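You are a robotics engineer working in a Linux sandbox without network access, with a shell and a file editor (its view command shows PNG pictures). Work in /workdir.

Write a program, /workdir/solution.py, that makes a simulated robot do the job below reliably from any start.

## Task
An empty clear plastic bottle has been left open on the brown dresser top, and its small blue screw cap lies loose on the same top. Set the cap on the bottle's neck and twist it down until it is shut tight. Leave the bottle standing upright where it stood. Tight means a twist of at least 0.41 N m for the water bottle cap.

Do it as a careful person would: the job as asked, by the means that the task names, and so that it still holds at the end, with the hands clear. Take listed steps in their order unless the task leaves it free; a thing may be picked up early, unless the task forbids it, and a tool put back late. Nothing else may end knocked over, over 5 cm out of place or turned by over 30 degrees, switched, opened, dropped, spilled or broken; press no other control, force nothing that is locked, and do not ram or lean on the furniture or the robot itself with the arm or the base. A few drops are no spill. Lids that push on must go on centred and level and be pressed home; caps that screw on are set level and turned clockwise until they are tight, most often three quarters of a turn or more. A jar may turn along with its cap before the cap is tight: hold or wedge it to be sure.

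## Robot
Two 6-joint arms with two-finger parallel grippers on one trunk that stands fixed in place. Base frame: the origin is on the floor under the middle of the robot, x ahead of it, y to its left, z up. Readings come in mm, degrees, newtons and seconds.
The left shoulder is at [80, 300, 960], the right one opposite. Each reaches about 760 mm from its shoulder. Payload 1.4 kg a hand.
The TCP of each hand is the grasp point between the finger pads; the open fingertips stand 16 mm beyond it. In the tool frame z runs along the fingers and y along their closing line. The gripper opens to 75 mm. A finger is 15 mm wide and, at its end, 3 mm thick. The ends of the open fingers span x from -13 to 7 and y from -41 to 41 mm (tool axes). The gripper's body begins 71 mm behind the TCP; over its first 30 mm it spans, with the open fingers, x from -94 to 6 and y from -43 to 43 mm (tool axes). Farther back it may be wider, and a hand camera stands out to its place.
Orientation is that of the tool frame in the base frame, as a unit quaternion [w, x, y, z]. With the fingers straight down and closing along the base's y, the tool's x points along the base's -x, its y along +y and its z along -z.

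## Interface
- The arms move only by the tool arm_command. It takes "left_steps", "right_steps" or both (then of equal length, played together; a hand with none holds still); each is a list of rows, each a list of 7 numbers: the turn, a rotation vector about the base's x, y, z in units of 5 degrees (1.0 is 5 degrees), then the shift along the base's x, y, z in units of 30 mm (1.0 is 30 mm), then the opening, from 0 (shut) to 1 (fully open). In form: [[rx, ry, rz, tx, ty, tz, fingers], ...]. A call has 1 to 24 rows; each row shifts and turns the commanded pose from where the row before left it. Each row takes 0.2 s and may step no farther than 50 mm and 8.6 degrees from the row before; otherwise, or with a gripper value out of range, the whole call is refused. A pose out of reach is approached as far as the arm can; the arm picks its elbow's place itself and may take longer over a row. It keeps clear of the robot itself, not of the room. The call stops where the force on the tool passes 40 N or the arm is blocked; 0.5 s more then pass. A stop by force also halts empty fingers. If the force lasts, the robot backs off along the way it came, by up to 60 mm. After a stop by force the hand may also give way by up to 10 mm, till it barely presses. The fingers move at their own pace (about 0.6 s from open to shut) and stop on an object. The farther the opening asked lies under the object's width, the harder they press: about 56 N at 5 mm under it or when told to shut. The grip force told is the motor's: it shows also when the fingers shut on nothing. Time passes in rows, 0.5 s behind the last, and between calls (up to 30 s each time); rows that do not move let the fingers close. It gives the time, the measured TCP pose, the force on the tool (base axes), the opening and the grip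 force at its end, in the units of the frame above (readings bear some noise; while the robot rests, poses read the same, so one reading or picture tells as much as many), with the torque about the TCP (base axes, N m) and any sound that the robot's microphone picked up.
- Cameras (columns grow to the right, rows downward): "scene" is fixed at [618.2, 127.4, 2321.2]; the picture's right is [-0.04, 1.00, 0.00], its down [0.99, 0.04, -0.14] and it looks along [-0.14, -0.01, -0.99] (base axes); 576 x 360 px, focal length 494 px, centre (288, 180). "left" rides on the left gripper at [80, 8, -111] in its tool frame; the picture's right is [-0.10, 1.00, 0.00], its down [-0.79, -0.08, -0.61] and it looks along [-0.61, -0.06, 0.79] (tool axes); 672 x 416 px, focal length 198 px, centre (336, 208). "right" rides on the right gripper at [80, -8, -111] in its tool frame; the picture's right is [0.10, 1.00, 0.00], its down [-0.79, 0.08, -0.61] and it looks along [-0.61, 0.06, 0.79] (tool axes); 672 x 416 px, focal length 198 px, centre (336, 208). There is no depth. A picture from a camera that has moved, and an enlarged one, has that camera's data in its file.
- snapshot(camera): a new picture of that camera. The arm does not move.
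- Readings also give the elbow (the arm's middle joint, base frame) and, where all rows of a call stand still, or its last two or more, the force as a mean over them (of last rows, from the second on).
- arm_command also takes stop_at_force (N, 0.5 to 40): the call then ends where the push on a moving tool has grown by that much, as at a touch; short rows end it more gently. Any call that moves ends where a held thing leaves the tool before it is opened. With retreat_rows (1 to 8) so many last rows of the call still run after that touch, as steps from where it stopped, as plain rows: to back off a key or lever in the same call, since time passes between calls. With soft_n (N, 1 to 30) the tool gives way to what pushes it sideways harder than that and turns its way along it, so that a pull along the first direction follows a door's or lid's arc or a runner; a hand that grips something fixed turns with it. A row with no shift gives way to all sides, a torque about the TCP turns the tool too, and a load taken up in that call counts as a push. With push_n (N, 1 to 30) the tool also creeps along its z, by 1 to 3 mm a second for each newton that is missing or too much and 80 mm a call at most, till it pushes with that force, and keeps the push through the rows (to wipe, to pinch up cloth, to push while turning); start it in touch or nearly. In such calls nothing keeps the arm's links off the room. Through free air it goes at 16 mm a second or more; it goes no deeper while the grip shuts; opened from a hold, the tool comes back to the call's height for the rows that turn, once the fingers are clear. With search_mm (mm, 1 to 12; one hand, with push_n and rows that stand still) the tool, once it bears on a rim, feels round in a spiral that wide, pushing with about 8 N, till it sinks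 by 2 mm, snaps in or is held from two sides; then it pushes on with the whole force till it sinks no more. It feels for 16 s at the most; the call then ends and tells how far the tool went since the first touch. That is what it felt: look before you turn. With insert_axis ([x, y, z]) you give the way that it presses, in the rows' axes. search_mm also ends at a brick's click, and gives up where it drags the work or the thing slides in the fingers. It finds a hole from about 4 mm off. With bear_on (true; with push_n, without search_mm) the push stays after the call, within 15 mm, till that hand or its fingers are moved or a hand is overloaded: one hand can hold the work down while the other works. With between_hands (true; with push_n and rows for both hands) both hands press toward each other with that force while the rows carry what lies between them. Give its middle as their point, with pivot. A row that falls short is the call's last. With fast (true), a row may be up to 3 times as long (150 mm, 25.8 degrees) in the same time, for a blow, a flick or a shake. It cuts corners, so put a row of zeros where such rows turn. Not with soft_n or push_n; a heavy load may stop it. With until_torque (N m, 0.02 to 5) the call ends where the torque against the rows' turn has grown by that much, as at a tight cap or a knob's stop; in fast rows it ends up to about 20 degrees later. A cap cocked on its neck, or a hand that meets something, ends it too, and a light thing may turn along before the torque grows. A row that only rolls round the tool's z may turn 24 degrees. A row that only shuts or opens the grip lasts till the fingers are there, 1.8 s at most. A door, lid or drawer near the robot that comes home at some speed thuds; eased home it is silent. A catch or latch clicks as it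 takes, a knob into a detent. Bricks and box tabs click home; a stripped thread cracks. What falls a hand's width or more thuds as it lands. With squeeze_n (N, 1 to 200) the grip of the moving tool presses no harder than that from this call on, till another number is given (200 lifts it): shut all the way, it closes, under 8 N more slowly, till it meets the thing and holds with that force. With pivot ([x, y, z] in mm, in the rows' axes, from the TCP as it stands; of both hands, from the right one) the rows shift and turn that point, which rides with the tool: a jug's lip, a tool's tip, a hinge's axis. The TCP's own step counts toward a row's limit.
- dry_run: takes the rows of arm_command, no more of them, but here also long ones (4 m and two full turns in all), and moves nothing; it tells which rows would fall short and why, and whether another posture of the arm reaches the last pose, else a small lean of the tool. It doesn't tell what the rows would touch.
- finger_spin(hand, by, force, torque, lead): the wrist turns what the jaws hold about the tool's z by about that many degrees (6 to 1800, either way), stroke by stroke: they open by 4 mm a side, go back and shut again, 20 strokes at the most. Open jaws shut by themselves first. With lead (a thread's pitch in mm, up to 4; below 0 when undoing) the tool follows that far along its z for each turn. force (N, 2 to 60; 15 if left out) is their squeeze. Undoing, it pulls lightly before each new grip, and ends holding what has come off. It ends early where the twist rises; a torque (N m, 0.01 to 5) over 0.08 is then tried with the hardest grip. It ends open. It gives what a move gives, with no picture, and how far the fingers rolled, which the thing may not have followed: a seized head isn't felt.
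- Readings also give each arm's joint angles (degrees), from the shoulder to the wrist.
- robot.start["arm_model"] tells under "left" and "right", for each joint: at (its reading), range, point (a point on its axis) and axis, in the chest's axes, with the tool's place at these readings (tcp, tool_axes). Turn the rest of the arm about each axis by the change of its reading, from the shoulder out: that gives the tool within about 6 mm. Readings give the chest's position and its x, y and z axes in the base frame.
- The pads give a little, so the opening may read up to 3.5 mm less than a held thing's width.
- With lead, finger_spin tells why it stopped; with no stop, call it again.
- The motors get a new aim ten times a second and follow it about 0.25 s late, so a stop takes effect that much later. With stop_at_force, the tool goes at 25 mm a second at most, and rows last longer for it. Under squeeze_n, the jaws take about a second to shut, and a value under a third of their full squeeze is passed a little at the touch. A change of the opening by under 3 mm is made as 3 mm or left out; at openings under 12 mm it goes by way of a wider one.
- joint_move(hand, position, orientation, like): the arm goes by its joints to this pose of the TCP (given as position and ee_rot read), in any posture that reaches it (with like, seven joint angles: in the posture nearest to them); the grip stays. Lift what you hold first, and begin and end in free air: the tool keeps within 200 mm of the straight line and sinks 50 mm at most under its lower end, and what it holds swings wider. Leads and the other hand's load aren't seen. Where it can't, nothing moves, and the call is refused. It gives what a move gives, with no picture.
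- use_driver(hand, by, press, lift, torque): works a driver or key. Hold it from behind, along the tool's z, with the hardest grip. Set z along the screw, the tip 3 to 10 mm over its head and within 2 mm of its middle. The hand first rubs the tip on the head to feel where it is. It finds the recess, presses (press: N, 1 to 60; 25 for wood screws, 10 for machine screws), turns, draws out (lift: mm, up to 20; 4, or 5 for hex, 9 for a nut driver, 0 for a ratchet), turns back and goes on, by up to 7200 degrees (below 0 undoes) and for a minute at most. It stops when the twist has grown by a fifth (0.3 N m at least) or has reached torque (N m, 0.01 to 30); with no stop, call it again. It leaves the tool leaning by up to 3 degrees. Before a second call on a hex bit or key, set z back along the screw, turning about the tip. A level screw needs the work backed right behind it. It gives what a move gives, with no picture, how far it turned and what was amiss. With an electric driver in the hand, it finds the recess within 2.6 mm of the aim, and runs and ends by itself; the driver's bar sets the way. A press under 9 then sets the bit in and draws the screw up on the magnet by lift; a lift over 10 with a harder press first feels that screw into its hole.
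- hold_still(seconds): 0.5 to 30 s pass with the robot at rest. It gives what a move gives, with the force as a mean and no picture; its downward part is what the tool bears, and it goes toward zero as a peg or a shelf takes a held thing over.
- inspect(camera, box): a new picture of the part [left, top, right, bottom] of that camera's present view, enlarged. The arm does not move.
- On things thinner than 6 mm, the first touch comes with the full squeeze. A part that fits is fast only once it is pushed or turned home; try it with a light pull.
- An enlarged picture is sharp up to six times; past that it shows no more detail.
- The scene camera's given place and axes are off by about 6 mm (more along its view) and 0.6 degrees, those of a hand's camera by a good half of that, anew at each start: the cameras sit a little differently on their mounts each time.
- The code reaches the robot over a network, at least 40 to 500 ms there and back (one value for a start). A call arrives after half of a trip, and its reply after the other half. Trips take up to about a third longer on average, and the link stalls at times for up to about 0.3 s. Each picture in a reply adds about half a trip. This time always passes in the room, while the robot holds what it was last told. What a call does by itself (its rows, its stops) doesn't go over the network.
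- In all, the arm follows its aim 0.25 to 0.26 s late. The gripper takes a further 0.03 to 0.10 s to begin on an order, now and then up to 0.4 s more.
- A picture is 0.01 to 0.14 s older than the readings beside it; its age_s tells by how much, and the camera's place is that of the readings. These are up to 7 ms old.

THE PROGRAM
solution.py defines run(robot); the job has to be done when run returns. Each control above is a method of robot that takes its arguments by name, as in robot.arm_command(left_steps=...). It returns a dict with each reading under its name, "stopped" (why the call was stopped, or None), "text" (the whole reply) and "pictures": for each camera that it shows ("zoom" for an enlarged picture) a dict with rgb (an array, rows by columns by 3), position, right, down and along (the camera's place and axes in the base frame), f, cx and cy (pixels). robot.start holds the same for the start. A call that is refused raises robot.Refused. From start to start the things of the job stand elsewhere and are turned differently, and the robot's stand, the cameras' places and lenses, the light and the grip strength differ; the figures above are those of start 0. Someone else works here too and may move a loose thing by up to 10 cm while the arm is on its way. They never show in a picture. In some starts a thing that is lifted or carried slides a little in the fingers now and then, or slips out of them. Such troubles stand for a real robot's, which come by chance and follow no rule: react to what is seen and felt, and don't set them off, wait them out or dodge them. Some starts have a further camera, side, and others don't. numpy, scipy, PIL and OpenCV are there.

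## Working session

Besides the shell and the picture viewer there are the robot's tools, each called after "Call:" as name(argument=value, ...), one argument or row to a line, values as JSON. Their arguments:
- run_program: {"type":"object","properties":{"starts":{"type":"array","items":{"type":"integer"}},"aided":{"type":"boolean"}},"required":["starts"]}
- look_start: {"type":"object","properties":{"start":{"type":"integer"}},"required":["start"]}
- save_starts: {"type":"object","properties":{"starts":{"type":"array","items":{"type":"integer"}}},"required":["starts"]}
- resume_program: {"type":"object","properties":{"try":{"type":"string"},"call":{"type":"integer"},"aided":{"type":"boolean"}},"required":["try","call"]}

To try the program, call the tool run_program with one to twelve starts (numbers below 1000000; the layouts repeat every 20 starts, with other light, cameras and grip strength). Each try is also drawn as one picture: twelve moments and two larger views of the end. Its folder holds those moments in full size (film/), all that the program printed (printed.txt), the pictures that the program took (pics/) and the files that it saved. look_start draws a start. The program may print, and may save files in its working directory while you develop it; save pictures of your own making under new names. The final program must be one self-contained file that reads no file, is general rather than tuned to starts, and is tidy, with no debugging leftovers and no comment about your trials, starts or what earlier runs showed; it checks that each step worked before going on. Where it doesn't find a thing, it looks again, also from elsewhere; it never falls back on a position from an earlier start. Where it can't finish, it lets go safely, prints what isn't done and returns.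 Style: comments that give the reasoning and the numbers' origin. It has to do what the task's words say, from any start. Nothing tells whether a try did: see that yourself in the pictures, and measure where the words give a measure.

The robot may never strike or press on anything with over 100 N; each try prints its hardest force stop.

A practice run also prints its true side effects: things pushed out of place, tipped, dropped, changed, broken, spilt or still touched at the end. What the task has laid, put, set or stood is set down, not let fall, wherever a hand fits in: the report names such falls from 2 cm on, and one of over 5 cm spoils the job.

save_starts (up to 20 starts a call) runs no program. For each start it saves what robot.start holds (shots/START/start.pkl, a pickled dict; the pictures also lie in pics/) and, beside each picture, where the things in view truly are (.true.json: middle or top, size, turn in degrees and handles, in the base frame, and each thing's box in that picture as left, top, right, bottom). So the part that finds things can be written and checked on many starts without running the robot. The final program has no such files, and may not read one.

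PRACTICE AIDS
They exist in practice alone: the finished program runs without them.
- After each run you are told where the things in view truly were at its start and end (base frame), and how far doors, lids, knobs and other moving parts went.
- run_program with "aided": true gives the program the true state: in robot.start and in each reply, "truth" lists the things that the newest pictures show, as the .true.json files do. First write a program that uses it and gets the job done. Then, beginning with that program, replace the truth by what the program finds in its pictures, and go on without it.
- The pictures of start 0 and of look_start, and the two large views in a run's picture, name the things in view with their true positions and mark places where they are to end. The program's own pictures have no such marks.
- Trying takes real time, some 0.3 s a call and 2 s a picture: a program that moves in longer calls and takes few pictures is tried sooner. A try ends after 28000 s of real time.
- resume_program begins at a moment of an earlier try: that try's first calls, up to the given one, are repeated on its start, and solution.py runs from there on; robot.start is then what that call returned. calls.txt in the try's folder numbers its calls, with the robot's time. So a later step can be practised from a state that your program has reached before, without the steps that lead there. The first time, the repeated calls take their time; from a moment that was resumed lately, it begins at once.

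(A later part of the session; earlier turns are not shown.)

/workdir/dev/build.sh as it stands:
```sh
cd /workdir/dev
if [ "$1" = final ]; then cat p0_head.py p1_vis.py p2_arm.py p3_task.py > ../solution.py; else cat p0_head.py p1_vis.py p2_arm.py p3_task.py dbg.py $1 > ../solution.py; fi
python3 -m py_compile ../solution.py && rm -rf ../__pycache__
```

```bash
cd /workdir/dev && sh build.sh final && wc -l ../solution.py && sed -n 1,420p ../solution.py
```

```text
1093 ../solution.py
"""Screw the blue cap onto the open bottle on the dresser and leave the bottle where it stood.

A cap is turned by a hand that points straight down at it. Over the dresser the arms cannot do
that: the mouth stands 185 mm above the shoulders, and the wrist would be 240 mm higher still. So:

1. The right hand takes the bottle round its body and holds it low, in front of the dresser.
2. The left hand fetches the cap, hooks it over the neck and lets it sink.
3. It takes the cap anew from above and twists it till both wrists feel that it is tight.
4. The right hand stands the bottle back on its spot.

The hands lie millimetres and degrees off their readings, and the cap has under a millimetre of
play. So each approach is steered by the camera of the hand that makes it, which shares that
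hand's error. Both things are round and of known size, so one picture gives place and axis.

Lengths are in mm, angles in degrees, forces in N and torques in N m.
"""

import cv2
import numpy as np
from scipy.ndimage import gaussian_filter1d, map_coordinates
from scipy.spatial.transform import Rotation

UP = np.array([0.0, 0.0, 1.0])

# Measures of the dresser, the bottle and its cap. Heights on the bottle count from its foot.
TOP_Z = 922.0
BOTTLE_RADIUS = 30.0
LABEL_LOW, BAND_LOW, BAND_HIGH = 49.0, 80.2, 93.6
RING_HEIGHT, MOUTH_HEIGHT = 205.0, 223.0
RING_RADIUS = 16.9
CAP_RADIUS, CAP_HEIGHT = 17.0, 16.0


class Failure(Exception):
    """A step has failed for good."""


class Trouble(Failure):
    """A step has failed, but may be tried again."""


# ---------------------------------------------------------------- geometry

def norm(v):
    return float(np.linalg.norm(v))


def unit(v):
    v = np.asarray(v, float)
    return v / np.maximum(np.linalg.norm(v, axis=-1, keepdims=True), 1e-9)


def across(v, axis):
    """The part of v that is square to a unit axis."""
    return v - axis * (v @ axis)


def turn(vector):
    """The rotation matrix of a rotation vector."""
    return Rotation.from_rotvec(np.radians(vector)).as_matrix()


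def turn_of(matrix):
    """The rotation vector of a rotation matrix."""
    return np.degrees(Rotation.from_matrix(matrix).as_rotvec())


def swing(a, b):
    """The rotation vector that takes unit vector a to b by the shortest way."""
    normal = np.cross(a, b)
    return unit(normal) * np.degrees(np.arctan2(norm(normal), a @ b))


# ------------------------------------------------------------------ vision

class View:
    """A picture with its pinhole camera, in the base frame."""

    def __init__(self, picture, shift=0.0):
        self.origin = np.array(picture["position"], float) + shift
        self.axes = np.array([picture["right"], picture["down"], picture["along"]], float)
        self.f = float(picture["f"])
        self.centre = np.array([picture["cx"], picture["cy"]], float)
        self.rgb = np.asarray(picture["rgb"], np.float32)
        self.size = np.array(self.rgb.shape[1::-1], float)

    def scale(self, points):
        """Pixels per mm at these points."""
        return self.f / np.maximum((points - self.origin) @ self.axes[2], 30.0)

    def project(self, points):
        local = (points - self.origin) @ self.axes.T
        return self.centre + self.f * local[..., :2] / np.maximum(local[..., 2:], 1.0)

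    def rays(self, pixels):
        flat = (pixels - self.centre) / self.f
        return unit(flat @ self.axes[:2] + self.axes[2])

    def shows(self, pixels):
        return ((pixels > 3) & (pixels < self.size - 3)).all(-1)

    def colours(self, pixels):
        where = [pixels[..., 1] - 0.5, pixels[..., 0] - 0.5]
        return np.stack([map_coordinates(self.rgb[..., k], where, order=1, mode="nearest")
                         for k in range(3)], -1)


class Sighting:
    """A thing's centre (the bottle's foot) and axis. squash is the direction in which a grip
    flattens it, times the share of its width that is lost. quality is the share of its edges
    that the picture bore out."""

    def __init__(self, centre, axis, squash=(0, 0, 0)):
        self.centre, self.axis = np.array(centre, float), unit(axis)
        self.squash = np.array(squash, float)
        self.quality = 1.0

    def at(self, height):
        return self.centre + height * self.axis


# Mixes of red, green and blue that fall from the inside of an edge to its outside: for the cap's
# light blue, the band's dark blue and the white label. ANY takes every change of colour.
SKY, ROYAL, WHITE, ANY = (-1, 0, 1), (0, -1, 1), (0.4, 0.4, 0.2), (0, 0, 0)
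RED, GREEN = 0, 1


def log_ratio(rgb, channel):
    """Blue over red or green, which is nearly the same in sun and shade. The 8 tames the grain."""
    return np.log((rgb[..., 2] + 8) / (rgb[..., channel] + 8))


class Shape:
    """The visible edges of a round thing.

    The thing is first noticed by a blue patch at some height on its axis, which one of the levels
    of log_ratio(channel) cuts out. An edge is (mix, rounding, start, end, number of points). It
    runs anticlockwise round what it bounds, from (u, h) to (u, h): h is the height on the axis,
    and u goes round it, with 0 facing the camera, +1 and -1 on the outlines and 2 at the back.
    finer is a fuller shape for the last pass of a fit.
    """

    def __init__(self, name, radius, height, channel, levels, edges, finer=None):
        self.name, self.radius, self.height = name, radius, height
        self.channel, self.levels, self.finer = channel, levels, finer or self
        rows = []
        for mix, rounding, start, end, count in edges:
            step = (np.array(end, float) - start) / count
            rows += [[*(start + (k + 0.5) * step), *step, rounding, *mix] for k in range(count)]
        rows = np.array(rows)
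        self.place, self.step = rows[:, :2], rows[:, 2:4]
        self.rounding, self.mix = rows[:, 4:5], rows[:, 5:]

    def outline(self, view, thing):
        """The pixels of the edge points, and their outward normals."""
        centre, axis = thing.centre, thing.axis
        flatten = np.eye(3) - np.outer(thing.squash, unit(thing.squash))
        radial = np.linalg.solve(flatten, across(view.origin - centre, axis))
        front, side = unit(radial), unit(np.cross(axis, radial))
        limb = np.arccos(min(self.radius / max(norm(radial), 1.0), 0.95))

        def points(place):
            angle = np.interp(place[:, 0], [-2, -1, 1, 2, 3],
                              [-np.pi, -limb, limb, np.pi, 2 * np.pi - limb])
            out = (np.outer(np.cos(angle), front) + np.outer(np.sin(angle), side)) @ flatten
            return centre + (self.radius - self.rounding) * out + np.outer(place[:, 1], axis)

        here = points(self.place)
        pixels = view.project(here)
        tangents = unit(view.project(points(self.place + 0.05 * self.step)) - pixels)
        normals = tangents[:, ::-1] * [-1, 1]
        return pixels + normals * self.rounding * view.scale(here)[:, None], normals


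def cap_shape(parts, finer=None):
    """The cap by some of its edges. Its log ratio to red is about 1.4, and less in a glare."""
    h = CAP_HEIGHT / 2
    edges = {
        "sides": [(SKY, 0, (1, 1 - h), (1, h - 2), 12), (SKY, 0, (-1, h - 2), (-1, 1 - h), 12)],
        "low sides": [(SKY, 0, (1, 0.7 - h), (1, 3 - h), 10),
                      (SKY, 0, (-1, 3 - h), (-1, 0.7 - h), 10)],
        "rim": [(SKY, 0.4, (-0.9, 0.4 - h), (0.9, 0.4 - h), 52)],
        # The top looks grey at a grazing view, and blue from above.
        "grey top": [(ANY, 1.0, (1.35, h - 1), (2.65, h - 1), 24)],
        "blue top": [(SKY, 1.0, (1.03, h - 1), (2.97, h - 1), 48)]}
    return Shape("cap", CAP_RADIUS, 0.0, RED, (0.6, 0.8, 1.0, 1.2, 1.4),
                 [edge for part in parts for edge in edges[part]], finer)


CAP_FREE = cap_shape(["sides", "rim", "grey top"])
# The fingers hide all but the lowest 3 mm of a held cap's sides. Its top is seen nearly edge on,
# where the near edge may pass for the far one, so the top only refines the fit.
CAP_HELD = cap_shape(["low sides", "rim"], cap_shape(["low sides", "rim", "grey top"]))
# From above, the rim merges with the neck's ring.
CAP_ABOVE = cap_shape(["sides", "blue top"])

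# The clear wall hardly shows, so the bottle is known by its label and blue band. The band's log
# ratio to green is about 0.5, that of the navy tins behind it 0.3.
BOTTLE = Shape("bottle", BOTTLE_RADIUS, (BAND_LOW + BAND_HIGH) / 2, GREEN,
               (0.28, 0.35, 0.42, 0.49, 0.56),
               [(ROYAL, 0, (-0.9, BAND_LOW), (0.9, BAND_LOW), 24),
                (ROYAL, 0, (0.9, BAND_HIGH), (-0.9, BAND_HIGH), 24),
                (ROYAL, 0, (1, BAND_LOW + 2), (1, BAND_HIGH - 2), 8),
                (ROYAL, 0, (-1, BAND_HIGH - 2), (-1, BAND_LOW + 2), 8),
                (WHITE, 0, (-0.9, LABEL_LOW), (0.9, LABEL_LOW), 24),
                (ANY, 0, (1, LABEL_LOW + 2), (1, BAND_LOW - 2), 14),
                (ANY, 0, (-1, BAND_LOW - 2), (-1, LABEL_LOW + 2), 14)])

# The blue ring under the thread stands for the clear neck. Its back is seen through the neck.
RING = Shape("neck", RING_RADIUS, 0.0, RED, (0.25, 0.4, 0.6, 0.8),
             [(SKY, 0.9, (-1.3, 0), (1.3, 0), 72)])


def nearest_edges(view, shape, pixels, normals, reach):
    """For each edge point, how far along its normal the picture's edge lies, and how strong it
    is, in grey levels per pixel. Of two like edges the nearer one wins."""
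    offsets = np.arange(-reach - 3, reach + 3.01, 0.5)
    line = pixels[:, None] + normals[:, None] * offsets[:, None]
    aside = (normals[:, ::-1] * [-1, 1])[:, None]
    colours = sum(view.colours(line + k * aside) for k in (-1, 0, 1)) / 3
    fall = -2 * gaussian_filter1d(colours, 2, axis=1, order=1)
    strength = np.where(shape.mix.any(1)[:, None], (fall * shape.mix[:, None]).sum(-1),
                        0.6 * np.linalg.norm(fall, axis=-1))
    favour = np.exp(-0.5 * (offsets / (1.2 * reach)) ** 2)
    best = np.argmax((strength * favour)[:, 6:-6], 1) + 6
    # A parabola through the peak places it between the samples.
    before, peak, after = (strength[np.arange(len(best)), best + k] for k in (-1, 0, 1))
    fraction = 0.5 * (before - after) / np.minimum(before - 2 * peak + after, -1e-6)
    return offsets[best] + 0.5 * np.clip(fraction, -1, 1), peak


def fit(view, shape, guess, slack=3.0):
    """Draw a shape onto the picture's edges, from a guess that is some slack mm off.
    The unknowns are a shift, two leans and the squash in percent."""
    sideways = unit(np.cross(guess.axis, view.origin - guess.centre))
    leans = np.array([sideways, np.cross(guess.axis, sideways)])
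    pivot = guess.at(shape.height)
    # The guess is trusted to 6 degrees, to 2 % of squash, and less along the view than across
    # it, since depth shows only as size.
    prior = np.diag([0, 0, 0, 1 / 6, 1 / 6, 1 / 2])
    prior[:3, :3] = view.axes / (slack * np.array([[2], [2], [6]]))
    prior = prior.T @ prior

    def pose(x):
        axis = unit(guess.axis + np.radians(x[3:5]) @ leans)
        squash = unit(guess.squash) * np.clip(norm(guess.squash) + x[5] / 100, 0.001, 0.25)
        return Sighting(pivot + x[:3] - shape.height * axis, axis, squash)

    x = np.zeros(6)
    reach = max(slack * view.scale(pivot), 2.5)
    for _ in range(8):
        pixels, normals = shape.outline(view, pose(x))
        inside = view.shows(pixels)
        offset, strength = nearest_edges(view, shape, pixels, normals, reach)
        # Grain alone makes edges of up to 1.5 levels per pixel; four times that counts in full.
        seen = inside & (strength > 1.5)
        trust = seen * np.clip(strength / 6, 0, 1)
        nudged = [shape.outline(view, pose(x + 0.05 * e))[0] for e in np.eye(6)]
        slopes = ((np.array(nudged) - pixels) * normals).sum(-1).T / 0.05
        # Ever narrower weights shed the points that have found some other thing's edge.
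        miss = offset
        for width in (reach, reach / 2, reach / 5, reach / 5):
            weighted = slopes.T * trust / (1 + (miss / width) ** 2)
            step = np.linalg.solve(weighted @ slopes + prior, weighted @ offset - prior @ x)
            miss = offset - slopes @ step
        x = x + step
        reach = max(0.6 * reach, 2.5)
    thing = pose(x)
    # Edges outside the picture count half against the fit.
    thing.quality = (seen & (np.abs(miss) < 1.0)).sum() / (0.5 * inside.sum() + 0.5 * len(inside))
    return thing


def blue_patches(view, shape, axis, squash=(0, 0, 0)):
    """Where the shape would be for each blue patch, going by the patch's width."""
    ratio = log_ratio(cv2.GaussianBlur(view.rgb, (0, 0), 0.7), shape.channel)
    guesses = []
    for level in shape.levels:
        _, labels, stats, _ = cv2.connectedComponentsWithStats((ratio > level).astype(np.uint8))
        for k in np.nonzero(stats[1:, cv2.CC_STAT_AREA] >= 20)[0] + 1:
            rays = view.rays(np.argwhere(labels == k)[:, ::-1] + 0.5)
            middle = unit(rays.mean(0))
            sideways = unit(np.cross(axis, middle))
            left, right = np.percentile(rays @ sideways, [0.5, 99.5])
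            distance = 2 * shape.radius * (1 - norm(squash)) / (right - left + 1 / view.f)
            sight = unit(middle + sideways * (left + right) / 2)
            level_sight = across(sight, axis)
            # The patch is the whole thing, or just its near wall, 3/4 of a radius before the axis.
            for bulge in (0.0, 0.75 * shape.radius):
                near = view.origin + sight * (distance - bulge / max(norm(level_sight), 0.3))
                centre = near + bulge * unit(level_sight) - shape.height * axis
                if all(norm(centre - other.centre) > 0.015 * distance for other in guesses):
                    guesses.append(Sighting(centre, axis, squash))
    return guesses


def stands_out(view, shape, thing):
    """Whether a thing has the shape's own blue 4 mm within its edges, and less of it without."""
    pixels, normals = shape.outline(view, thing)
    blue = (shape.mix.min(1) < 0) & view.shows(pixels)
    if not blue.any():
        return False
    inset = 4.0 * view.scale(thing.at(shape.height))
    inside, outside = (log_ratio(view.colours(pixels[blue] + k * normals[blue]), shape.channel)
                       for k in (-inset, inset + 2))
    return min(np.percentile(inside, 75), 2 * np.median(inside - outside)) > shape.levels[0]


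def sightings(view, shape, guesses, plausible):
    """The guesses that grow into a plausible fit with most of its edges borne out, best first."""
    found = [fit(view, shape, guess) for guess in guesses]
    found = [thing for thing in found if thing.quality >= 0.6 and plausible(thing)]
    return sorted(found, key=lambda thing: -thing.quality)


def recognise(view, shape, guess, within, allowed=lambda thing: True):
    """The thing that lies within so many mm and some 30 degrees of the guess, or None."""
    def near(thing, margin=0.0):
        return (norm(thing.at(shape.height) - guess.at(shape.height)) < within + margin
                and thing.axis @ guess.axis > 0.85 and allowed(thing))

    found = sightings(view, shape, [guess], near)
    # Unless that fit is clearly right, start afresh from the blue patches; at last also leaning,
    # since a pinched thing may have pivoted by more than the 8 degrees or so that a fit makes up.
    sideways = unit(np.cross(guess.axis, view.origin - guess.centre))
    for lean, enough in ((0, 0.85), (12, 0.7), (-12, 0.7), (24, 0.6), (-24, 0.6)):
        if any(thing.quality >= enough for thing in found):
            break
        patches = blue_patches(view, shape, turn(lean * sideways) @ guess.axis, guess.squash)
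        found += sightings(view, shape, [patch for patch in patches if near(patch, 25.0)], near)
    if not found:
        return None
    # A second pass from the best fit frees it from the pull of its guess.
    return fit(view, shape.finer, max(found, key=lambda thing: thing.quality), slack=1.5)


def ring_gap(view, cap):
    """How far the ring's middle lies under the rim of a cap on the neck, or None."""
    gaps = np.arange(3.0, 14.0, 0.1)
    strengths = []
    for gap in gaps:
        pixels, normals = RING.outline(view, Sighting(cap.at(-CAP_HEIGHT / 2 - gap), cap.axis))
        fall = (view.colours(pixels - 2 * normals) - view.colours(pixels + 2 * normals)) @ SKY
        # Only the front counts: the ring's ends run along the cap's sides at any gap.
        strengths.append(np.median(fall[16:-16]))
    return gaps[np.argmax(strengths)] if max(strengths) > 4 else None


def fingertip(view, root, expected):
    """The pixel at the end of the finger that points from the root pixel to the expected one, or
    None. It is where a dark wedge has a brighter background before it and on both sides."""
    along = unit(root - expected)
    aside = along[::-1] * [-1, 1]
    # In the enlargement a mm is about 6 pixels, so this searches 9 mm each way.
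    grid = expected + np.mgrid[-55:56, -55:56].reshape(2, -1).T

    def brightness(*places):
        return 1 + np.mean([view.colours(grid + a * along + s * aside) for a, s in places], (0, 2))

    wedge = np.maximum(brightness((0, 0), (2, 0), (4, 0), (8, 0)), brightness((14, 0), (26, 0)))
    background = np.min([brightness((-6, 0), (-8, 0), (-10, 0)),
                         brightness((4, 13), (4, 15), (4, 17)),
                         brightness((4, -13), (4, -15), (4, -17))], 0)
    contrast = np.log(background / wedge)
    if contrast.max() < 0.3:
        return None
    near_best = np.linalg.norm(grid - grid[np.argmax(contrast)], axis=1) < 10
    return grid[near_best & (contrast > 0.7 * contrast.max())].mean(0)


# -------------------------------------------------------------------- arms

# An open finger's end in the tool frame: the corner that faces the camera, half the 75 mm opening
# plus half the 3 mm tip to the side, and 16 mm beyond the TCP.
TIP = np.array([6.5, 39.0, 16.0])

# From the arm model: the wrist's place in the tool frame, and the longest distance asked from
# shoulder to wrist. The straight arm is 516 mm. Near that the elbow swings fast for a small step,
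# and the force that is reckoned from the motors means little.
WRIST = np.array([-44.0, 0.0, -240.0])
STRETCH = 497.0


class Arm:
    """One arm and its hand camera. Moves are steps from the measured pose, so whatever lead the
    command needs against sag and friction is carried along from move to move."""

    def __init__(self, robot, name, readings):
        self.robot, self.name, self.readings = robot, name, readings
        # The first joint's upright axis lies 20 mm behind the shoulder.
        self.root = np.array([60.0, 300.0 if name == "left" else -300.0, 960.0])
        self.opening = 1.0
        self.camera_error = np.zeros(3)
        self.lens = View(robot.start["pictures"][name])
        self.lens_origin = (self.lens.origin - self.position) @ self.frame
        self.lens_axes = self.lens.axes @ self.frame

    def reading(self, what):
        return np.array(self.readings[f"{self.name}_{what}"], float)

    @property
    def position(self):
        return self.reading("position")

    @property
    def frame(self):
        return Rotation.from_quat(np.roll(self.reading("ee_rot"), -1)).as_matrix()

    @property
    def width(self):
        return float(self.reading("gripper_width"))

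    def in_hand(self, thing):
        return Sighting((thing.centre - self.position) @ self.frame, thing.axis @ self.frame,
                        thing.squash @ self.frame)

    def in_base(self, thing):
        return Sighting(self.position + self.frame @ thing.centre, self.frame @ thing.axis,
                        self.frame @ thing.squash)
```

```bash
cd /workdir && sed -n 420,760p solution.py
```

```text
    # ---- reach

    def outward(self, spot):
        """The level direction from the arm's first axis to a spot."""
        return unit(across(spot - self.root, UP))

    def aim(self, spot, tilt, roll=0.0, up=UP):
        """The tool frame in the arm's own plane through a spot: tilt 0 is down, 90 is level.
        The hand is some degrees off its readings, so up may be given as its camera sees it."""
        x, y, _ = self.outward(spot)
        heading = turn(swing(UP, up)) @ turn([0, 0, np.degrees(np.arctan2(y, x))])
        return heading @ turn([0, -tilt, 0]) @ np.diag([-1.0, 1, -1]) @ turn([0, 0, roll])

    def overreach(self, position, frame):
        """By how many mm a pose stretches the arm more than is good for it."""
        wrist = position + frame @ WRIST
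        return norm(wrist - self.root - 20.0 * self.outward(wrist)) - STRETCH

    def drawn_in(self, position, frame, spare):
        """The position, drawn toward the arm till that much stretch is to spare."""
        return position - max(self.overreach(position, frame) + spare, 0) * self.outward(position)

    # ---- moving

    def step(self, by=(0, 0, 0), spin=(0, 0, 0), pace=25.0, rate=6.0, rest=0, **options):
        """Shift and turn, by at most pace and rate a row, then rest for some rows.
        Returns why the arm stopped short, or None."""
        count = int(max(1, np.ceil(norm(by) / pace), np.ceil(norm(spin) / rate)))
        # A row's units are 5 degrees and 30 mm, and a call takes 24 rows.
        row = np.concatenate([np.divide(spin, 5 * count), np.divide(by, 30 * count)]).tolist()
        rows = [[*row, self.opening]] * count + [[0, 0, 0, 0, 0, 0, self.opening]] * rest
        for first in range(0, len(rows), 24):
            steps = {f"{self.name}_steps": rows[first:first + 24]}
            self.readings.update(self.robot.arm_command(**steps, **options))
            if self.readings["stopped"]:
                return self.readings["stopped"]
        return None

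    def move(self, by, spin=(0, 0, 0), pace=25.0, rate=6.0):
        """A step that nothing should stop."""
        stopped = self.step(by, spin, pace, rate)
        if stopped:
            raise Trouble(f"the {self.name} arm {stopped}")

    def go(self, position, frame=None, within=15.0, pace=25.0):
        """Move in a straight line, then close what gap the soft joints leave."""
        frame = self.frame if frame is None else frame
        for _ in range(5):
            self.move(position - self.position, turn_of(frame @ self.frame.T), pace)
            if (norm(position - self.position) < within
                    and norm(turn_of(frame @ self.frame.T)) < 2 + within / 3):
                break

    def open(self, opening=1.0):
        if opening != self.opening:
            self.opening = opening
            self.step(rest=2)

    def close(self, squeeze):
        """Shut the jaws; under a limit on their squeeze that takes a second."""
        self.opening = 0.0
        self.step(rest=4, squeeze_n=squeeze)

    # ---- looking

    def look(self, spot=None, radius=0.0):
        """The whole view, or an enlargement (four times at most) of a ball round a spot."""
        shift = self.frame @ self.camera_error
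        if spot is None:
            self.readings.update(self.robot.snapshot(camera=self.name))
            return View(self.readings["pictures"][self.name], shift)
        lens = self.lens
        lens.origin = self.position + self.frame @ self.lens_origin + shift
        lens.axes = self.lens_axes @ self.frame.T
        pixels = lens.project(spot + radius * np.vstack([lens.axes, -lens.axes]))
        low, high = pixels.min(0), pixels.max(0)
        size = lens.size * np.clip(((high - low) / lens.size).max(), 0.25, 1.0)
        corner = np.clip((low + high - size) / 2, 0, lens.size - size)
        box = np.concatenate([corner, corner + size]).tolist()
        self.readings.update(self.robot.inspect(camera=self.name, box=box))
        return View(self.readings["pictures"]["zoom"], shift)

    def calibrate(self):
        """Find how the camera sits on its mount, from the open fingertips. Returns success."""
        def base(point):
            return self.position + self.frame @ point

        view = self.look(base(TIP * [1, 0, 1] - [0, 0, 6]), 10.0)
        tips = [fingertip(view, view.project(base([0, 41 * side, -6])),
                          view.project(base(TIP * [1, side, 1]))) for side in (-1, 1)]
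        if tips[0] is None or tips[1] is None:
            return False
        # The known span between the tips fixes how far they are along their rays.
        first, second = view.rays(np.array(tips)) @ self.frame
        span = TIP * [0, 2, 0]
        far, near = np.linalg.lstsq(np.stack([second, -first], 1), span, rcond=None)[0]
        middle = (view.origin - self.position) @ self.frame + (far * second + near * first) / 2
        error = TIP * [1, 0, 1] - middle
        # The mount is off by some 4 mm each way; far more, or a skew pair, is a false find.
        if norm(error) > 14 or norm(far * second - near * first - span) > 1.5:
            return False
        self.camera_error = self.camera_error + error
        return True

    def sight(self, shape, guess, within):
        """Look for a thing near where it should be, then twice as widely. None if it is not."""
        for radius in (within, 2 * within):
            view = self.look(guess.at(shape.place[:, 1].mean()), 1.3 * shape.radius + 0.6 * radius)
            thing = recognise(view, shape, guess, radius)
            if thing is not None:
                return thing
        return None

    def follow(self, shape, guess, within):
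        """Sight a thing that has to be there."""
        thing = self.sight(shape, guess, within)
        if thing is None:
            raise Trouble(f"the {shape.name} was lost from view")
        return thing

    def scan(self, shape, height):
        """Search the whole view for a thing that stands on the top, and confirm it enlarged."""
        view = self.look()

        def on_top(thing):
            # The hand may point some 10 degrees off its readings: a fifth of the distance.
            leeway = 15 + 0.2 * norm(thing.centre - view.origin)
            return thing.centre[0] > 400 and abs(thing.centre[2] - height) < leeway

        def likely(thing):
            return on_top(thing) and stands_out(view, shape, thing)

        tried = []
        for rough in sightings(view, shape, filter(on_top, blue_patches(view, shape, UP)), likely):
            if len(tried) < 6 and all(norm(rough.centre - other) > 20 for other in tried):
                tried.append(rough.centre)
                thing = self.sight(shape, rough, 40)
                if thing is not None and thing.quality > 0.75 and on_top(thing):
                    return thing
        return None

    def search(self, shape, height, outlooks):
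        """Scan from one outlook after another, each a place, a spot to face and a tilt."""
        for place, faced, tilt in outlooks:
            self.go(np.array(place, float), self.aim(np.array([*faced, 0.0]), tilt), within=40)
            thing = self.scan(shape, height)
            if thing is not None:
                return thing
        raise Trouble(f"the {shape.name} was not found")

    def close_in(self, shape, thing, grip, stages):
        """Bring the open hand round a thing, looking again after every move, since somebody may
        shift it meanwhile. grip gives the TCP's place, its frame and the way in. A stage is a
        distance back along that way, a lift and a tolerance."""
        for back, lift, within in stages:
            far = within > 10
            for _ in range(4):
                spot, frame, way = grip(thing)
                if not far and self.overreach(spot, frame) > 8:
                    raise Trouble(f"the {shape.name} is out of reach")
                self.go(spot - back * way + lift * thing.axis, frame, within, 25 if far else 9)
                before, thing = thing, self.follow(shape, thing, 50 if far else 20)
                moved = norm(thing.at(shape.height) - before.at(shape.height))
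                # From close by, a side step this large could knock the thing: start over.
                if not far and moved > 20:
                    raise Trouble(f"the {shape.name} has moved")
                if moved < within:
                    break
        if norm(grip(thing)[0] - self.position) > 10:
            raise Trouble(f"the hand did not get round the {shape.name}")
        return thing


# --------------------------------------------------------------------- job

# The bottle is held high on its straight wall, which ends at 138 mm. That keeps the camera, 80 mm
# under the hand, off the top and the label in its view. The axis lies just behind the TCP.
GRIP_HEIGHT, GRIP_DEPTH = 125.0, 5.0

# A newton of squeeze passes about 0.03 N m to the bottle and 0.025 to the cap, so these hold
# twice the 0.41 N m asked. The bottle's wall gives by 8 % under its squeeze and springs back.
BOTTLE_SQUEEZE, CAP_SQUEEZE = 30, 40
# 60 mm between the jaws leaves 13 mm on each side of the cap.
CAP_OPENING = 0.8

# The dresser's handles and edge begin 470 mm or more ahead; whatever is short of FRONT is clear.
FRONT = 450.0
# The way of the bottle's mouth: off the top with its foot 65 mm high, down in front of the
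# dresser, and over to where the left hand can point straight down with its elbow well bent.
HIGH_GATE = np.array([390.0, 40.0, TOP_Z + MOUTH_HEIGHT + 65])
LOW_GATE = np.array([385.0, 80.0, 930.0])
WORK_SPOT = np.array([380.0, 200.0, 930.0])
# The left hand waits 290 mm beside that way.
LEFT_PARK = np.array([330.0, 330.0, 1150.0])

# Outlooks before the dresser, some 250 mm over its top. The cameras see 119 degrees wide, so the
# first covers what the arm can reach; the others look from aside, past glare or a like colour.
BOTTLE_OUTLOOKS = [((390, -170, 1170), (620, -20), 55), ((380, -60, 1190), (620, 80), 52),
                   ((380, -280, 1200), (620, -200), 50)]
CAP_OUTLOOKS = [((420, 240, 1120), (620, 200), 42), ((420, 120, 1150), (620, 20), 45),
                ((400, 330, 1180), (620, 330), 45)]

# A stroke rolls the wrist from 80 degrees on one side to 80 on the other, well within its range.
HALF_STROKE = 80.0
# A loose cap sinks 9.5 mm over the mouth, and the thread draws it 3 mm lower in 260 degrees. That
# closes the gap between rim and ring from 7 mm to 4. The bounds lie two thirds of the way there.
LEAST_TURN, WIDEST_GAP = 175.0, 5.0


def attempt(times, action, recover=lambda: None):
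    """Run an action till it succeeds, so many times at most."""
    for _ in range(times - 1):
        try:
            return action()
        except Trouble as trouble:
            print(f"Trying again: {trouble}.")
        recover()
    return action()


class Job:
    """The steps of the job. Each one starts from what is held and seen, so it can be repeated."""

    def __init__(self, robot):
        readings = dict(robot.start)
        self.left, self.right = Arm(robot, "left", readings), Arm(robot, "right", readings)
        # In the tool frames, while held; first_hold is the bottle as the jaws shut on it.
        self.bottle = self.first_hold = self.cap = None
        # Where each thing was taken, and the hand's frame there.
        self.bottle_home = self.bottle_frame = self.cap_home = self.cap_frame = None
        # As the left camera last saw them: the neck's ring, and the cap once it is on the neck.
        self.ring = self.seated = None
        self.turned, self.jammed = 0.0, False

    def prepare(self):
        """Raise the hands above the top and calibrate their cameras against the light wall.
        If that fails, a camera's given place still serves, with less to spare in each grip."""
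        for arm in (self.left, self.right):
            side = arm.root[1]
            spot = np.array([370.0, side, 1030.0])
            arm.go(spot, arm.aim(spot, 5), within=40)
            for height, tilt in ((1180.0, 66), (1160.0, 58), (1220.0, 74)):
                frame = arm.aim(np.array([600, 0.4 * side, 0]), tilt)
                arm.go(np.array([370.0, 0.85 * side, height]), frame, within=40)
                if arm.calibrate():
                    break
        self.park_left()

    def park_left(self):
        self.left.go(LEFT_PARK, self.left.aim(LEFT_PARK, 50), within=40)

    # ---- taking the bottle

    def holds_bottle(self):
        """The squeezed wall reads 50 to 55 mm; the shoulder and neck are thinner."""
        if not 40 < self.right.width < 64:
            self.bottle = None
        return self.bottle is not None

    def check_bottle(self):
        """See how the bottle lies in the hand now, since it may slide. Returns it in the room."""
        arm = self.right
        if not self.holds_bottle():
            raise Trouble("the bottle is not in the hand")
        bottle = arm.sight(BOTTLE, arm.in_base(self.bottle), 25)
        if bottle is not None:
            self.bottle = arm.in_hand(bottle)
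        return arm.in_base(self.bottle)

    def need_bottle(self):
        """In front of the dresser, a bottle that leaves the hand is on the floor, out of reach."""
        if not self.holds_bottle():
            raise Failure("the bottle has dropped")

    def bottle_grip(self, bottle):
        """A nearly level grip. Raising the fingers gains reach, but past 97 degrees of tilt the
        camera would touch the top; the last resort is to grip nearer the fingers' ends."""
        arm = self.right
        for tilt, depth in [(tilt, GRIP_DEPTH) for tilt in (84, 88, 92, 96)] + [(97, -3.0)]:
            frame = arm.aim(bottle.centre, tilt, up=bottle.axis)
            way = unit(across(frame[:, 2], bottle.axis))
            spot = bottle.at(GRIP_HEIGHT) + depth * way
            if arm.overreach(spot, frame) < 0:
                break
        return spot, frame, way

    def take_bottle(self):
        arm = self.right
        self.leave_bottle()
        bottle = arm.search(BOTTLE, TOP_Z, BOTTLE_OUTLOOKS)
        # The first stop is clear even of a bottle that has been shifted 100 mm toward the hand.
        # The jaws then have 7 mm to spare on each side, hence 3.5 mm of tolerance.
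        stages = [(160, 45, 20), (115, 30, 15), (75, 10, 5), (35, 3, 3.5), (0, 0, 3.5)]
        bottle = arm.close_in(BOTTLE, bottle, self.bottle_grip, stages)
        frame, self.bottle = arm.frame, arm.in_hand(bottle)
        self.first_hold = self.bottle
        arm.close(BOTTLE_SQUEEZE)
        # The pads' give makes the opening read 3 mm less than the bottle's width.
        self.bottle.squash = np.array([0, max(1 - (arm.width + 3) / (2 * BOTTLE_RADIUS), 0.01), 0])
        self.check_bottle()
        if self.bottle_home is None:
            self.bottle_home, self.bottle_frame = bottle, frame
        # Lift it clear, and a little inward, since a lift stretches the arm.
        arm.go(arm.position + 55 * UP - 15 * arm.outward(bottle.centre), within=14, pace=10)
        self.check_bottle()
        # The pads reach 16 mm beyond the TCP; a slide of that size may end the hold.
        if norm(self.bottle.at(GRIP_HEIGHT) - self.first_hold.at(GRIP_HEIGHT)) > 15:
            self.stand_bottle()
            self.leave_bottle()
            raise Trouble("the bottle slid in the hand")

    def carry_bottle(self, mouth, within):
        """Bring the mouth to a spot, with the bottle upright however it lies in the hand."""
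        arm = self.right
        frame = arm.aim(mouth, 88)
        frame = turn(swing(frame @ self.bottle.axis, UP)) @ frame
        arm.go(mouth - frame @ self.bottle.at(MOUTH_HEIGHT), frame, within)
        self.check_bottle()

    def present_bottle(self):
        if not self.holds_bottle():
            self.take_bottle()
        if self.right.position[0] > FRONT:
            self.carry_bottle(HIGH_GATE, 30)
        self.carry_bottle(LOW_GATE, 30)
        self.carry_bottle(WORK_SPOT, 8)

    # ---- taking the cap

    def holds_cap(self):
        """The 34 mm cap reads about 32.5 between the pads."""
        if not 27 < self.left.width < 38:
            self.cap = None
        return self.cap is not None

    def check_cap(self):
        arm = self.left
        if not self.holds_cap():
            raise Trouble("the cap is not in the hand")
        self.cap = arm.in_hand(arm.follow(CAP_HELD, arm.in_base(self.cap), 8))
```

```bash
cd /workdir && sed -n 760,1093p solution.py; awk 'length>100' solution.py
```

```text
        self.cap = arm.in_hand(arm.follow(CAP_HELD, arm.in_base(self.cap), 8))

    def cap_grip(self, cap):
        """A slanting grip, from which the camera sees both the rim and what lies under it. More
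        tilt gains reach, but past 52 degrees the camera would touch the top. The TCP stays above
        and short of the cap's middle, so that the fingers end 3 mm above its rim."""
        arm = self.left
        for tilt in range(36, 53, 2):
            frame = arm.aim(cap.centre, tilt, up=cap.axis)
            spot = cap.at(10.5) - 4.0 * unit(across(frame[:, 2], cap.axis))
            if arm.overreach(spot, frame) < -5:
                break
        return spot, frame, frame[:, 2]

    def raise_left(self, height):
        """Go straight up to a height, if the hand is lower."""
        arm = self.left
        if arm.position[2] < height - 14:
            spot = np.array([*arm.position[:2], height])
            arm.go(arm.drawn_in(spot, arm.frame, 10), within=14, pace=10)

    def take_cap(self):
        arm = self.left
        arm.open(CAP_OPENING)
        self.raise_left(TOP_Z + 100)
        cap = arm.search(CAP_FREE, TOP_Z + CAP_HEIGHT / 2, CAP_OUTLOOKS)
        # The fingers end 3 mm above the top, hence 2.5 mm of tolerance.
        cap = arm.close_in(CAP_FREE, cap, self.cap_grip, [(70, 15, 15), (25, 5, 4), (0, 0, 2.5)])
        self.cap_home, self.cap_frame, self.cap = cap, arm.frame, arm.in_hand(cap)
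        arm.close(30)
        self.check_cap()

    def lay_cap_back(self):
        """Put a held cap down where it was taken, and open the hand."""
        arm, home = self.left, self.cap_home
        if self.seated is None and self.holds_cap():
            self.raise_left(home.centre[2] + 70)
            frame = turn(swing(self.cap_frame @ self.cap.axis, home.axis)) @ self.cap_frame
            for lift, within, pace in ((50, 12, 20), (10, 4, 6), (-1, 3, 6)):
                spot = home.at(lift) - frame @ self.cap.centre
                arm.go(arm.drawn_in(spot, frame, 0), frame, within, pace)
        arm.open(CAP_OPENING)
        self.cap = None

    # ---- setting the cap on

    def gauge(self):
        """The height of the cap's rim over the mouth, and its offset from the neck's axis.
        Both come from one picture, so the errors of the arms and the camera drop out."""
        arm = self.left
        if not self.holds_cap():
            raise Trouble("the cap has left the hand")
        guess = arm.in_base(self.cap)
        for radius in (12.0, 37.0):
            half = (guess.centre - self.ring.centre) / 2
            view = arm.look(self.ring.centre + half, norm(half) + 8 + radius)
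            cap = recognise(view, CAP_HELD, guess, radius / 2)
            # The cap's own rim is as blue and as wide as the ring, which must lie lower.
            ring = cap and recognise(
                view, RING, self.ring, radius,
                lambda ring: (cap.centre - ring.centre) @ cap.axis > CAP_HEIGHT / 2 + 3)
            if ring is not None:
                self.cap, self.ring = arm.in_hand(cap), ring
                offset = cap.at(-CAP_HEIGHT / 2) - ring.at(MOUTH_HEIGHT - RING_HEIGHT)
                return offset @ ring.axis, across(offset, ring.axis)
        raise Trouble("the cap and the neck are not both in view")

    def nudge(self, sideways, rise, lean, pace=3.0):
        """Shift the cap's rim, lean the cap with its far side low, and gauge again."""
        arm, up = self.left, self.ring.axis
        cap = arm.in_base(self.cap)
        ahead = unit(across(arm.frame[:, 2], up))
        spin = swing(cap.axis, unit(up + np.tan(np.radians(lean)) * ahead))
        lever = arm.position - cap.at(-CAP_HEIGHT / 2)
        arm.move(sideways + rise * up + turn(spin) @ lever - lever, spin, pace, 3.0)
        return self.gauge()

    def hover_over_neck(self):
        """Bring the cap level, 60 mm over the mouth, which covers the two arms' errors."""
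        arm = self.left
        self.raise_left(arm.position[2] + 50)
        self.check_cap()
        bottle = self.check_bottle()
        over = bottle.at(MOUTH_HEIGHT + 60)
        frame = arm.aim(over, 45)
        frame = turn(swing(frame @ self.cap.axis, bottle.axis)) @ frame
        arm.go(over - frame @ self.cap.centre, frame, 12)
        self.check_cap()
        self.ring = arm.follow(RING, Sighting(bottle.at(RING_HEIGHT), bottle.axis), 45)

    def hook_cap(self):
        """The cap has 0.7 mm of play, less than a picture tells of depth. So it comes down
        leaning, 3.5 mm too far out, and is drawn back till its low far wall meets the neck and
        centres it. The arms yield a mm to 0.15 N, so a pull of 30 mm is gentle."""
        lean, lead = 11.0, 3.5
        height, offset = self.gauge()
        ahead = unit(across(self.left.frame[:, 2], self.ring.axis))
        for goal, within, pace in ((22, 5.0, 8), (9, 1.3, 3)):
            for _ in range(8):
                height, offset = self.nudge(lead * ahead - offset, goal - height, lean, pace)
                if norm(lead * ahead - offset) < within and abs(goal - height) < 4:
                    break
        # Down till the rim rests on the mouth. Joints that stick and jump get 0.6 of each error.
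        for _ in range(5):
            before, drop = height, np.clip(height + 2.5, 3, 6)
            height, offset = self.nudge(0.6 * (3 * ahead - offset), -drop, lean)
            if height < 0.5 or (height < 2 and before - height < 0.5):
                break
        # Back till it is centred, or drops in.
        pulled = 0.0
        while offset @ ahead > 0.3 and height > -4 and pulled < 30:
            height, offset = self.nudge(-4 * ahead - 0.6 * across(offset, ahead), -1.0, lean)
            pulled += 4
        # Level it and press. Once it is 4 mm in, the neck guides it and the pull can be let off.
        for lean in (7, 4, 2, 0, 0, 0):
            if offset @ ahead < -4:
                break
            sideways = -1.5 * ahead - 0.6 * across(offset, ahead)
            if height < -4:
                sideways = 0.3 * pulled * ahead
            pulled -= sideways @ ahead
            height, offset = self.nudge(sideways, -3.5 if height > -8.5 else 0.0, lean, 2.0)
            if height < -7.5 and norm(swing(self.left.in_base(self.cap).axis, self.ring.axis)) < 3:
                break
        # Only a cap that is seen two thirds sunk, and centred, may be let go above the floor.
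        if height > -6.5 or norm(offset) > 3:
            self.left.move(0.6 * pulled * ahead + 12 * self.ring.axis, pace=4)
            raise Trouble("the cap did not go onto the neck")

    def set_cap(self):
        self.need_bottle()
        if not self.holds_cap():
            self.take_cap()
        self.hover_over_neck()
        self.hook_cap()
        self.seated = self.left.in_base(self.cap)
        self.left.open(CAP_OPENING)

    # ---- tightening

    def lift_off_cap(self):
        """Open, and rise along the axis till the fingertips are above the cap."""
        arm = self.left
        if self.holds_cap():
            self.seated = arm.in_base(self.cap)
        arm.open(CAP_OPENING)
        self.cap = None
        rise = 45 - (arm.position - self.seated.centre) @ self.seated.axis
        if rise > 12:
            arm.go(arm.position + rise * self.seated.axis, within=12, pace=12)

    def grip_from_above(self, roll):
        """Take the cap with the tool's z on its axis and the fingers' ends 2 mm above its rim."""
        arm = self.left
        self.lift_off_cap()
        # By way of roll 0, so that the wrist never takes the short way through its stop.
        for part in (0.0, roll):
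            arm.go(self.seated.at(45), arm.aim(self.seated.centre, 0, part, self.seated.axis), 12)
        cap = self.seated = arm.follow(CAP_ABOVE, self.seated, 35)
        for height, within in ((22, 5), (10, 2)):
            for _ in range(7):
                error = cap.at(height) - arm.position
                spin = turn_of(arm.aim(cap.centre, 0, roll, cap.axis) @ arm.frame.T)
                if norm(error) < within and norm(spin) < 4:
                    break
                arm.move(error, spin, 8.0, 8.0)
                cap = self.seated = arm.follow(CAP_ABOVE, cap, 20)
        if norm(cap.at(10) - arm.position) > 5:
            raise Trouble("the hand did not get round the cap")
        self.cap = arm.in_hand(cap)
        arm.close(CAP_SQUEEZE)
        if not self.holds_cap():
            raise Trouble("the fingers missed the cap")

    def twist(self, degrees, rate=8.0, **options):
        """Turn the gripped cap clockwise. Sinking 7 mm a turn, more than the thread's 4, keeps a
        light push on it. Returns whether the arm was stopped, and the twist at the two wrists."""
        arm = self.left
        axis, frame = arm.in_base(self.cap).axis, arm.frame
        stopped = arm.step(-0.02 * degrees * axis, -degrees * axis, rate=rate, **options)
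        self.turned -= turn_of(arm.frame @ frame.T) @ axis
        return stopped, arm.reading("moment") @ axis, -self.right.reading("moment") @ axis

    def prove_tight(self):
        """Wind on by 3 degrees, some 0.2 N m, at a time. Joint friction can add a tenth or two to
        the turning wrist's reading, but not to the holding wrist's, so 0.6 and 0.5 leave a margin
        over 0.41. 0.85 at the turning wrist is enough alone. Then the wound-up arm is let off."""
        for _ in range(8):
            _, given, borne = self.twist(3, rate=1.5, rest=2)
            tight = given > 0.85 or (given > 0.6 and borne > 0.5)
            if tight:
                break
        self.twist(-7, rate=4.0)
        return tight

    def stroke(self):
        """One grip's worth of turning, in parts that follow the axis. Returns whether tight."""
        self.grip_from_above(-HALF_STROKE)
        for _ in range(4):
            stopped, given, _ = self.twist(HALF_STROKE / 2, until_torque=0.45)
            if stopped or given > 0.45:
                return self.prove_tight()
        return False

    def straighten_bottle(self):
        """Twisting lets the bottle pivot between the right pads, which would cost reach on the
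        way back. While the left hand holds the cap, the right one turns back round the bottle."""
        arm = self.right
        for _ in range(3):
            bottle = self.check_bottle()
            angle = swing(self.first_hold.axis, self.bottle.axis)[1]
            if abs(angle) < 2:
                break
            arm.move(np.zeros(3), angle * arm.frame[:, 1], rate=2.0)
            self.bottle = arm.in_hand(bottle)

    def gap_under_cap(self):
        """Look at the closed neck from the side. None if the ring cannot be made out."""
        arm = self.left
        self.lift_off_cap()
        cap = self.seated
        arm.go(cap.at(45), arm.aim(cap.centre, 0, 0, cap.axis), 15)
        spot = cap.at(25) - 35 * arm.outward(cap.centre)
        arm.go(spot, arm.aim(cap.centre, 50, up=cap.axis), 12)
        cap = arm.sight(CAP_FREE, cap, 25)
        return cap and ring_gap(arm.look(cap.at(-6), 25), cap)

    def tighten(self):
        """Twist till the cap is tight, and make sure that it is down and has not just jammed."""
        self.need_bottle()
        if self.jammed:
            # Turning back lets a cocked cap drop into its thread.
            self.grip_from_above(HALF_STROKE)
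            for _ in range(4):
                self.twist(-HALF_STROKE / 2)
            self.jammed = False
        # Two strokes should do; six are over two and a half turns.
        if not any(self.stroke() for _ in range(6)):
            raise Trouble("the cap did not come tight")
        self.straighten_bottle()
        gap = self.gap_under_cap()
        self.jammed = self.turned < LEAST_TURN if gap is None else gap > WIDEST_GAP
        if self.jammed:
            raise Trouble("the cap jammed before it was down")

    # ---- putting the bottle back

    def stand_bottle(self):
        """Carry the bottle to its spot and lower it till the top bears it."""
        arm, home = self.right, self.bottle_home
        self.check_bottle()
        if arm.position[0] < FRONT:
            self.carry_bottle(LOW_GATE, 30)
            self.carry_bottle(HIGH_GATE, 15)
        # With the hand posed as when it took the bottle, the arm's errors are the same again.
        for lift, within, pace in ((50, 10, 20), (18, 5, 6), (6, 4, 6)):
            frame = turn(swing(self.bottle_frame @ self.bottle.axis, home.axis)) @ self.bottle_frame
            spot = home.at(lift) - frame @ self.bottle.centre
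            arm.go(arm.drawn_in(spot, frame, -4), frame, within, pace)
            self.check_bottle()
        # Friction hides so light a touch in the force. It shows as a hand that no longer follows,
        # for three steps on end, with the foot at the top's height.
        pushed = 0.0
        for _ in range(15):
            before = arm.position
            arm.move(-3 * home.axis, pace=2)
            sunk = (before - arm.position) @ home.axis
            pushed = pushed + 3 - sunk if sunk < 1.5 else 0.0
            if pushed > 7 and (arm.in_base(self.bottle).centre - home.centre) @ home.axis < 5:
                return
        raise Trouble("the bottle did not come to rest on the top")

    def leave_bottle(self):
        """Open the right hand and draw it back, keeping it centred on a bottle just let go."""
        arm = self.right
        spot, bottle = arm.position, self.holds_bottle() and self.check_bottle()
        arm.open()
        self.bottle = None
        if bottle:
            unsqueezed = Sighting(bottle.centre, bottle.axis)
            spot = (arm.sight(BOTTLE, unsqueezed, 25) or bottle).at(GRIP_HEIGHT)
        if spot[0] > FRONT:
            way = unit(across(arm.frame[:, 2], UP))
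            arm.go(spot - 30 * way + 10 * UP, within=8, pace=8)
            arm.go(spot - 120 * way + 35 * UP, within=20, pace=15)

    def bottle_is_home(self):
        """From 120 mm back, the hand's error may seem to shift it 20 mm and lean it 10 degrees."""
        home = self.bottle_home
        bottle = self.right.sight(BOTTLE, home, 30)
        return (bottle is not None and norm(swing(bottle.axis, home.axis)) < 15
                and norm(across(bottle.at(GRIP_HEIGHT) - home.at(GRIP_HEIGHT), UP)) < 30)

    def return_bottle(self):
        if not self.holds_bottle():
            self.leave_bottle()
            if self.bottle_home is None or self.bottle_is_home():
                return
            self.take_bottle()
        self.stand_bottle()
        self.leave_bottle()
        if not self.bottle_is_home():
            raise Trouble("the bottle is not seen standing on its spot")

    # ---- the whole

    def close_bottle(self):
        attempt(2, self.prepare)
        attempt(4, self.present_bottle)
        # Three misses with one grip suggest that the cap lies badly in the fingers: take it anew.
        attempt(3, lambda: attempt(3, self.set_cap), self.lay_cap_back)
        attempt(4, self.tighten)

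    def clear_left(self):
        self.lay_cap_back()
        self.raise_left(TOP_Z + 100)
        self.park_left()


def run(robot):
    job = Job(robot)
    undone = []
    # Whatever becomes of the closing, both things are then set down and the hands drawn clear.
    for stage, times, action in (("closing the bottle", 1, job.close_bottle),
                                 ("clearing the left hand", 3, job.clear_left),
                                 ("standing the bottle back", 4, job.return_bottle)):
        try:
            attempt(times, action)
        except (Failure, robot.Refused) as failure:
            undone.append(f"{stage} ({failure})")
    if undone:
        print("Not done: " + "; ".join(undone) + ".")
    else:
        print("Done: the cap is tight and the bottle stands where it stood.")
```

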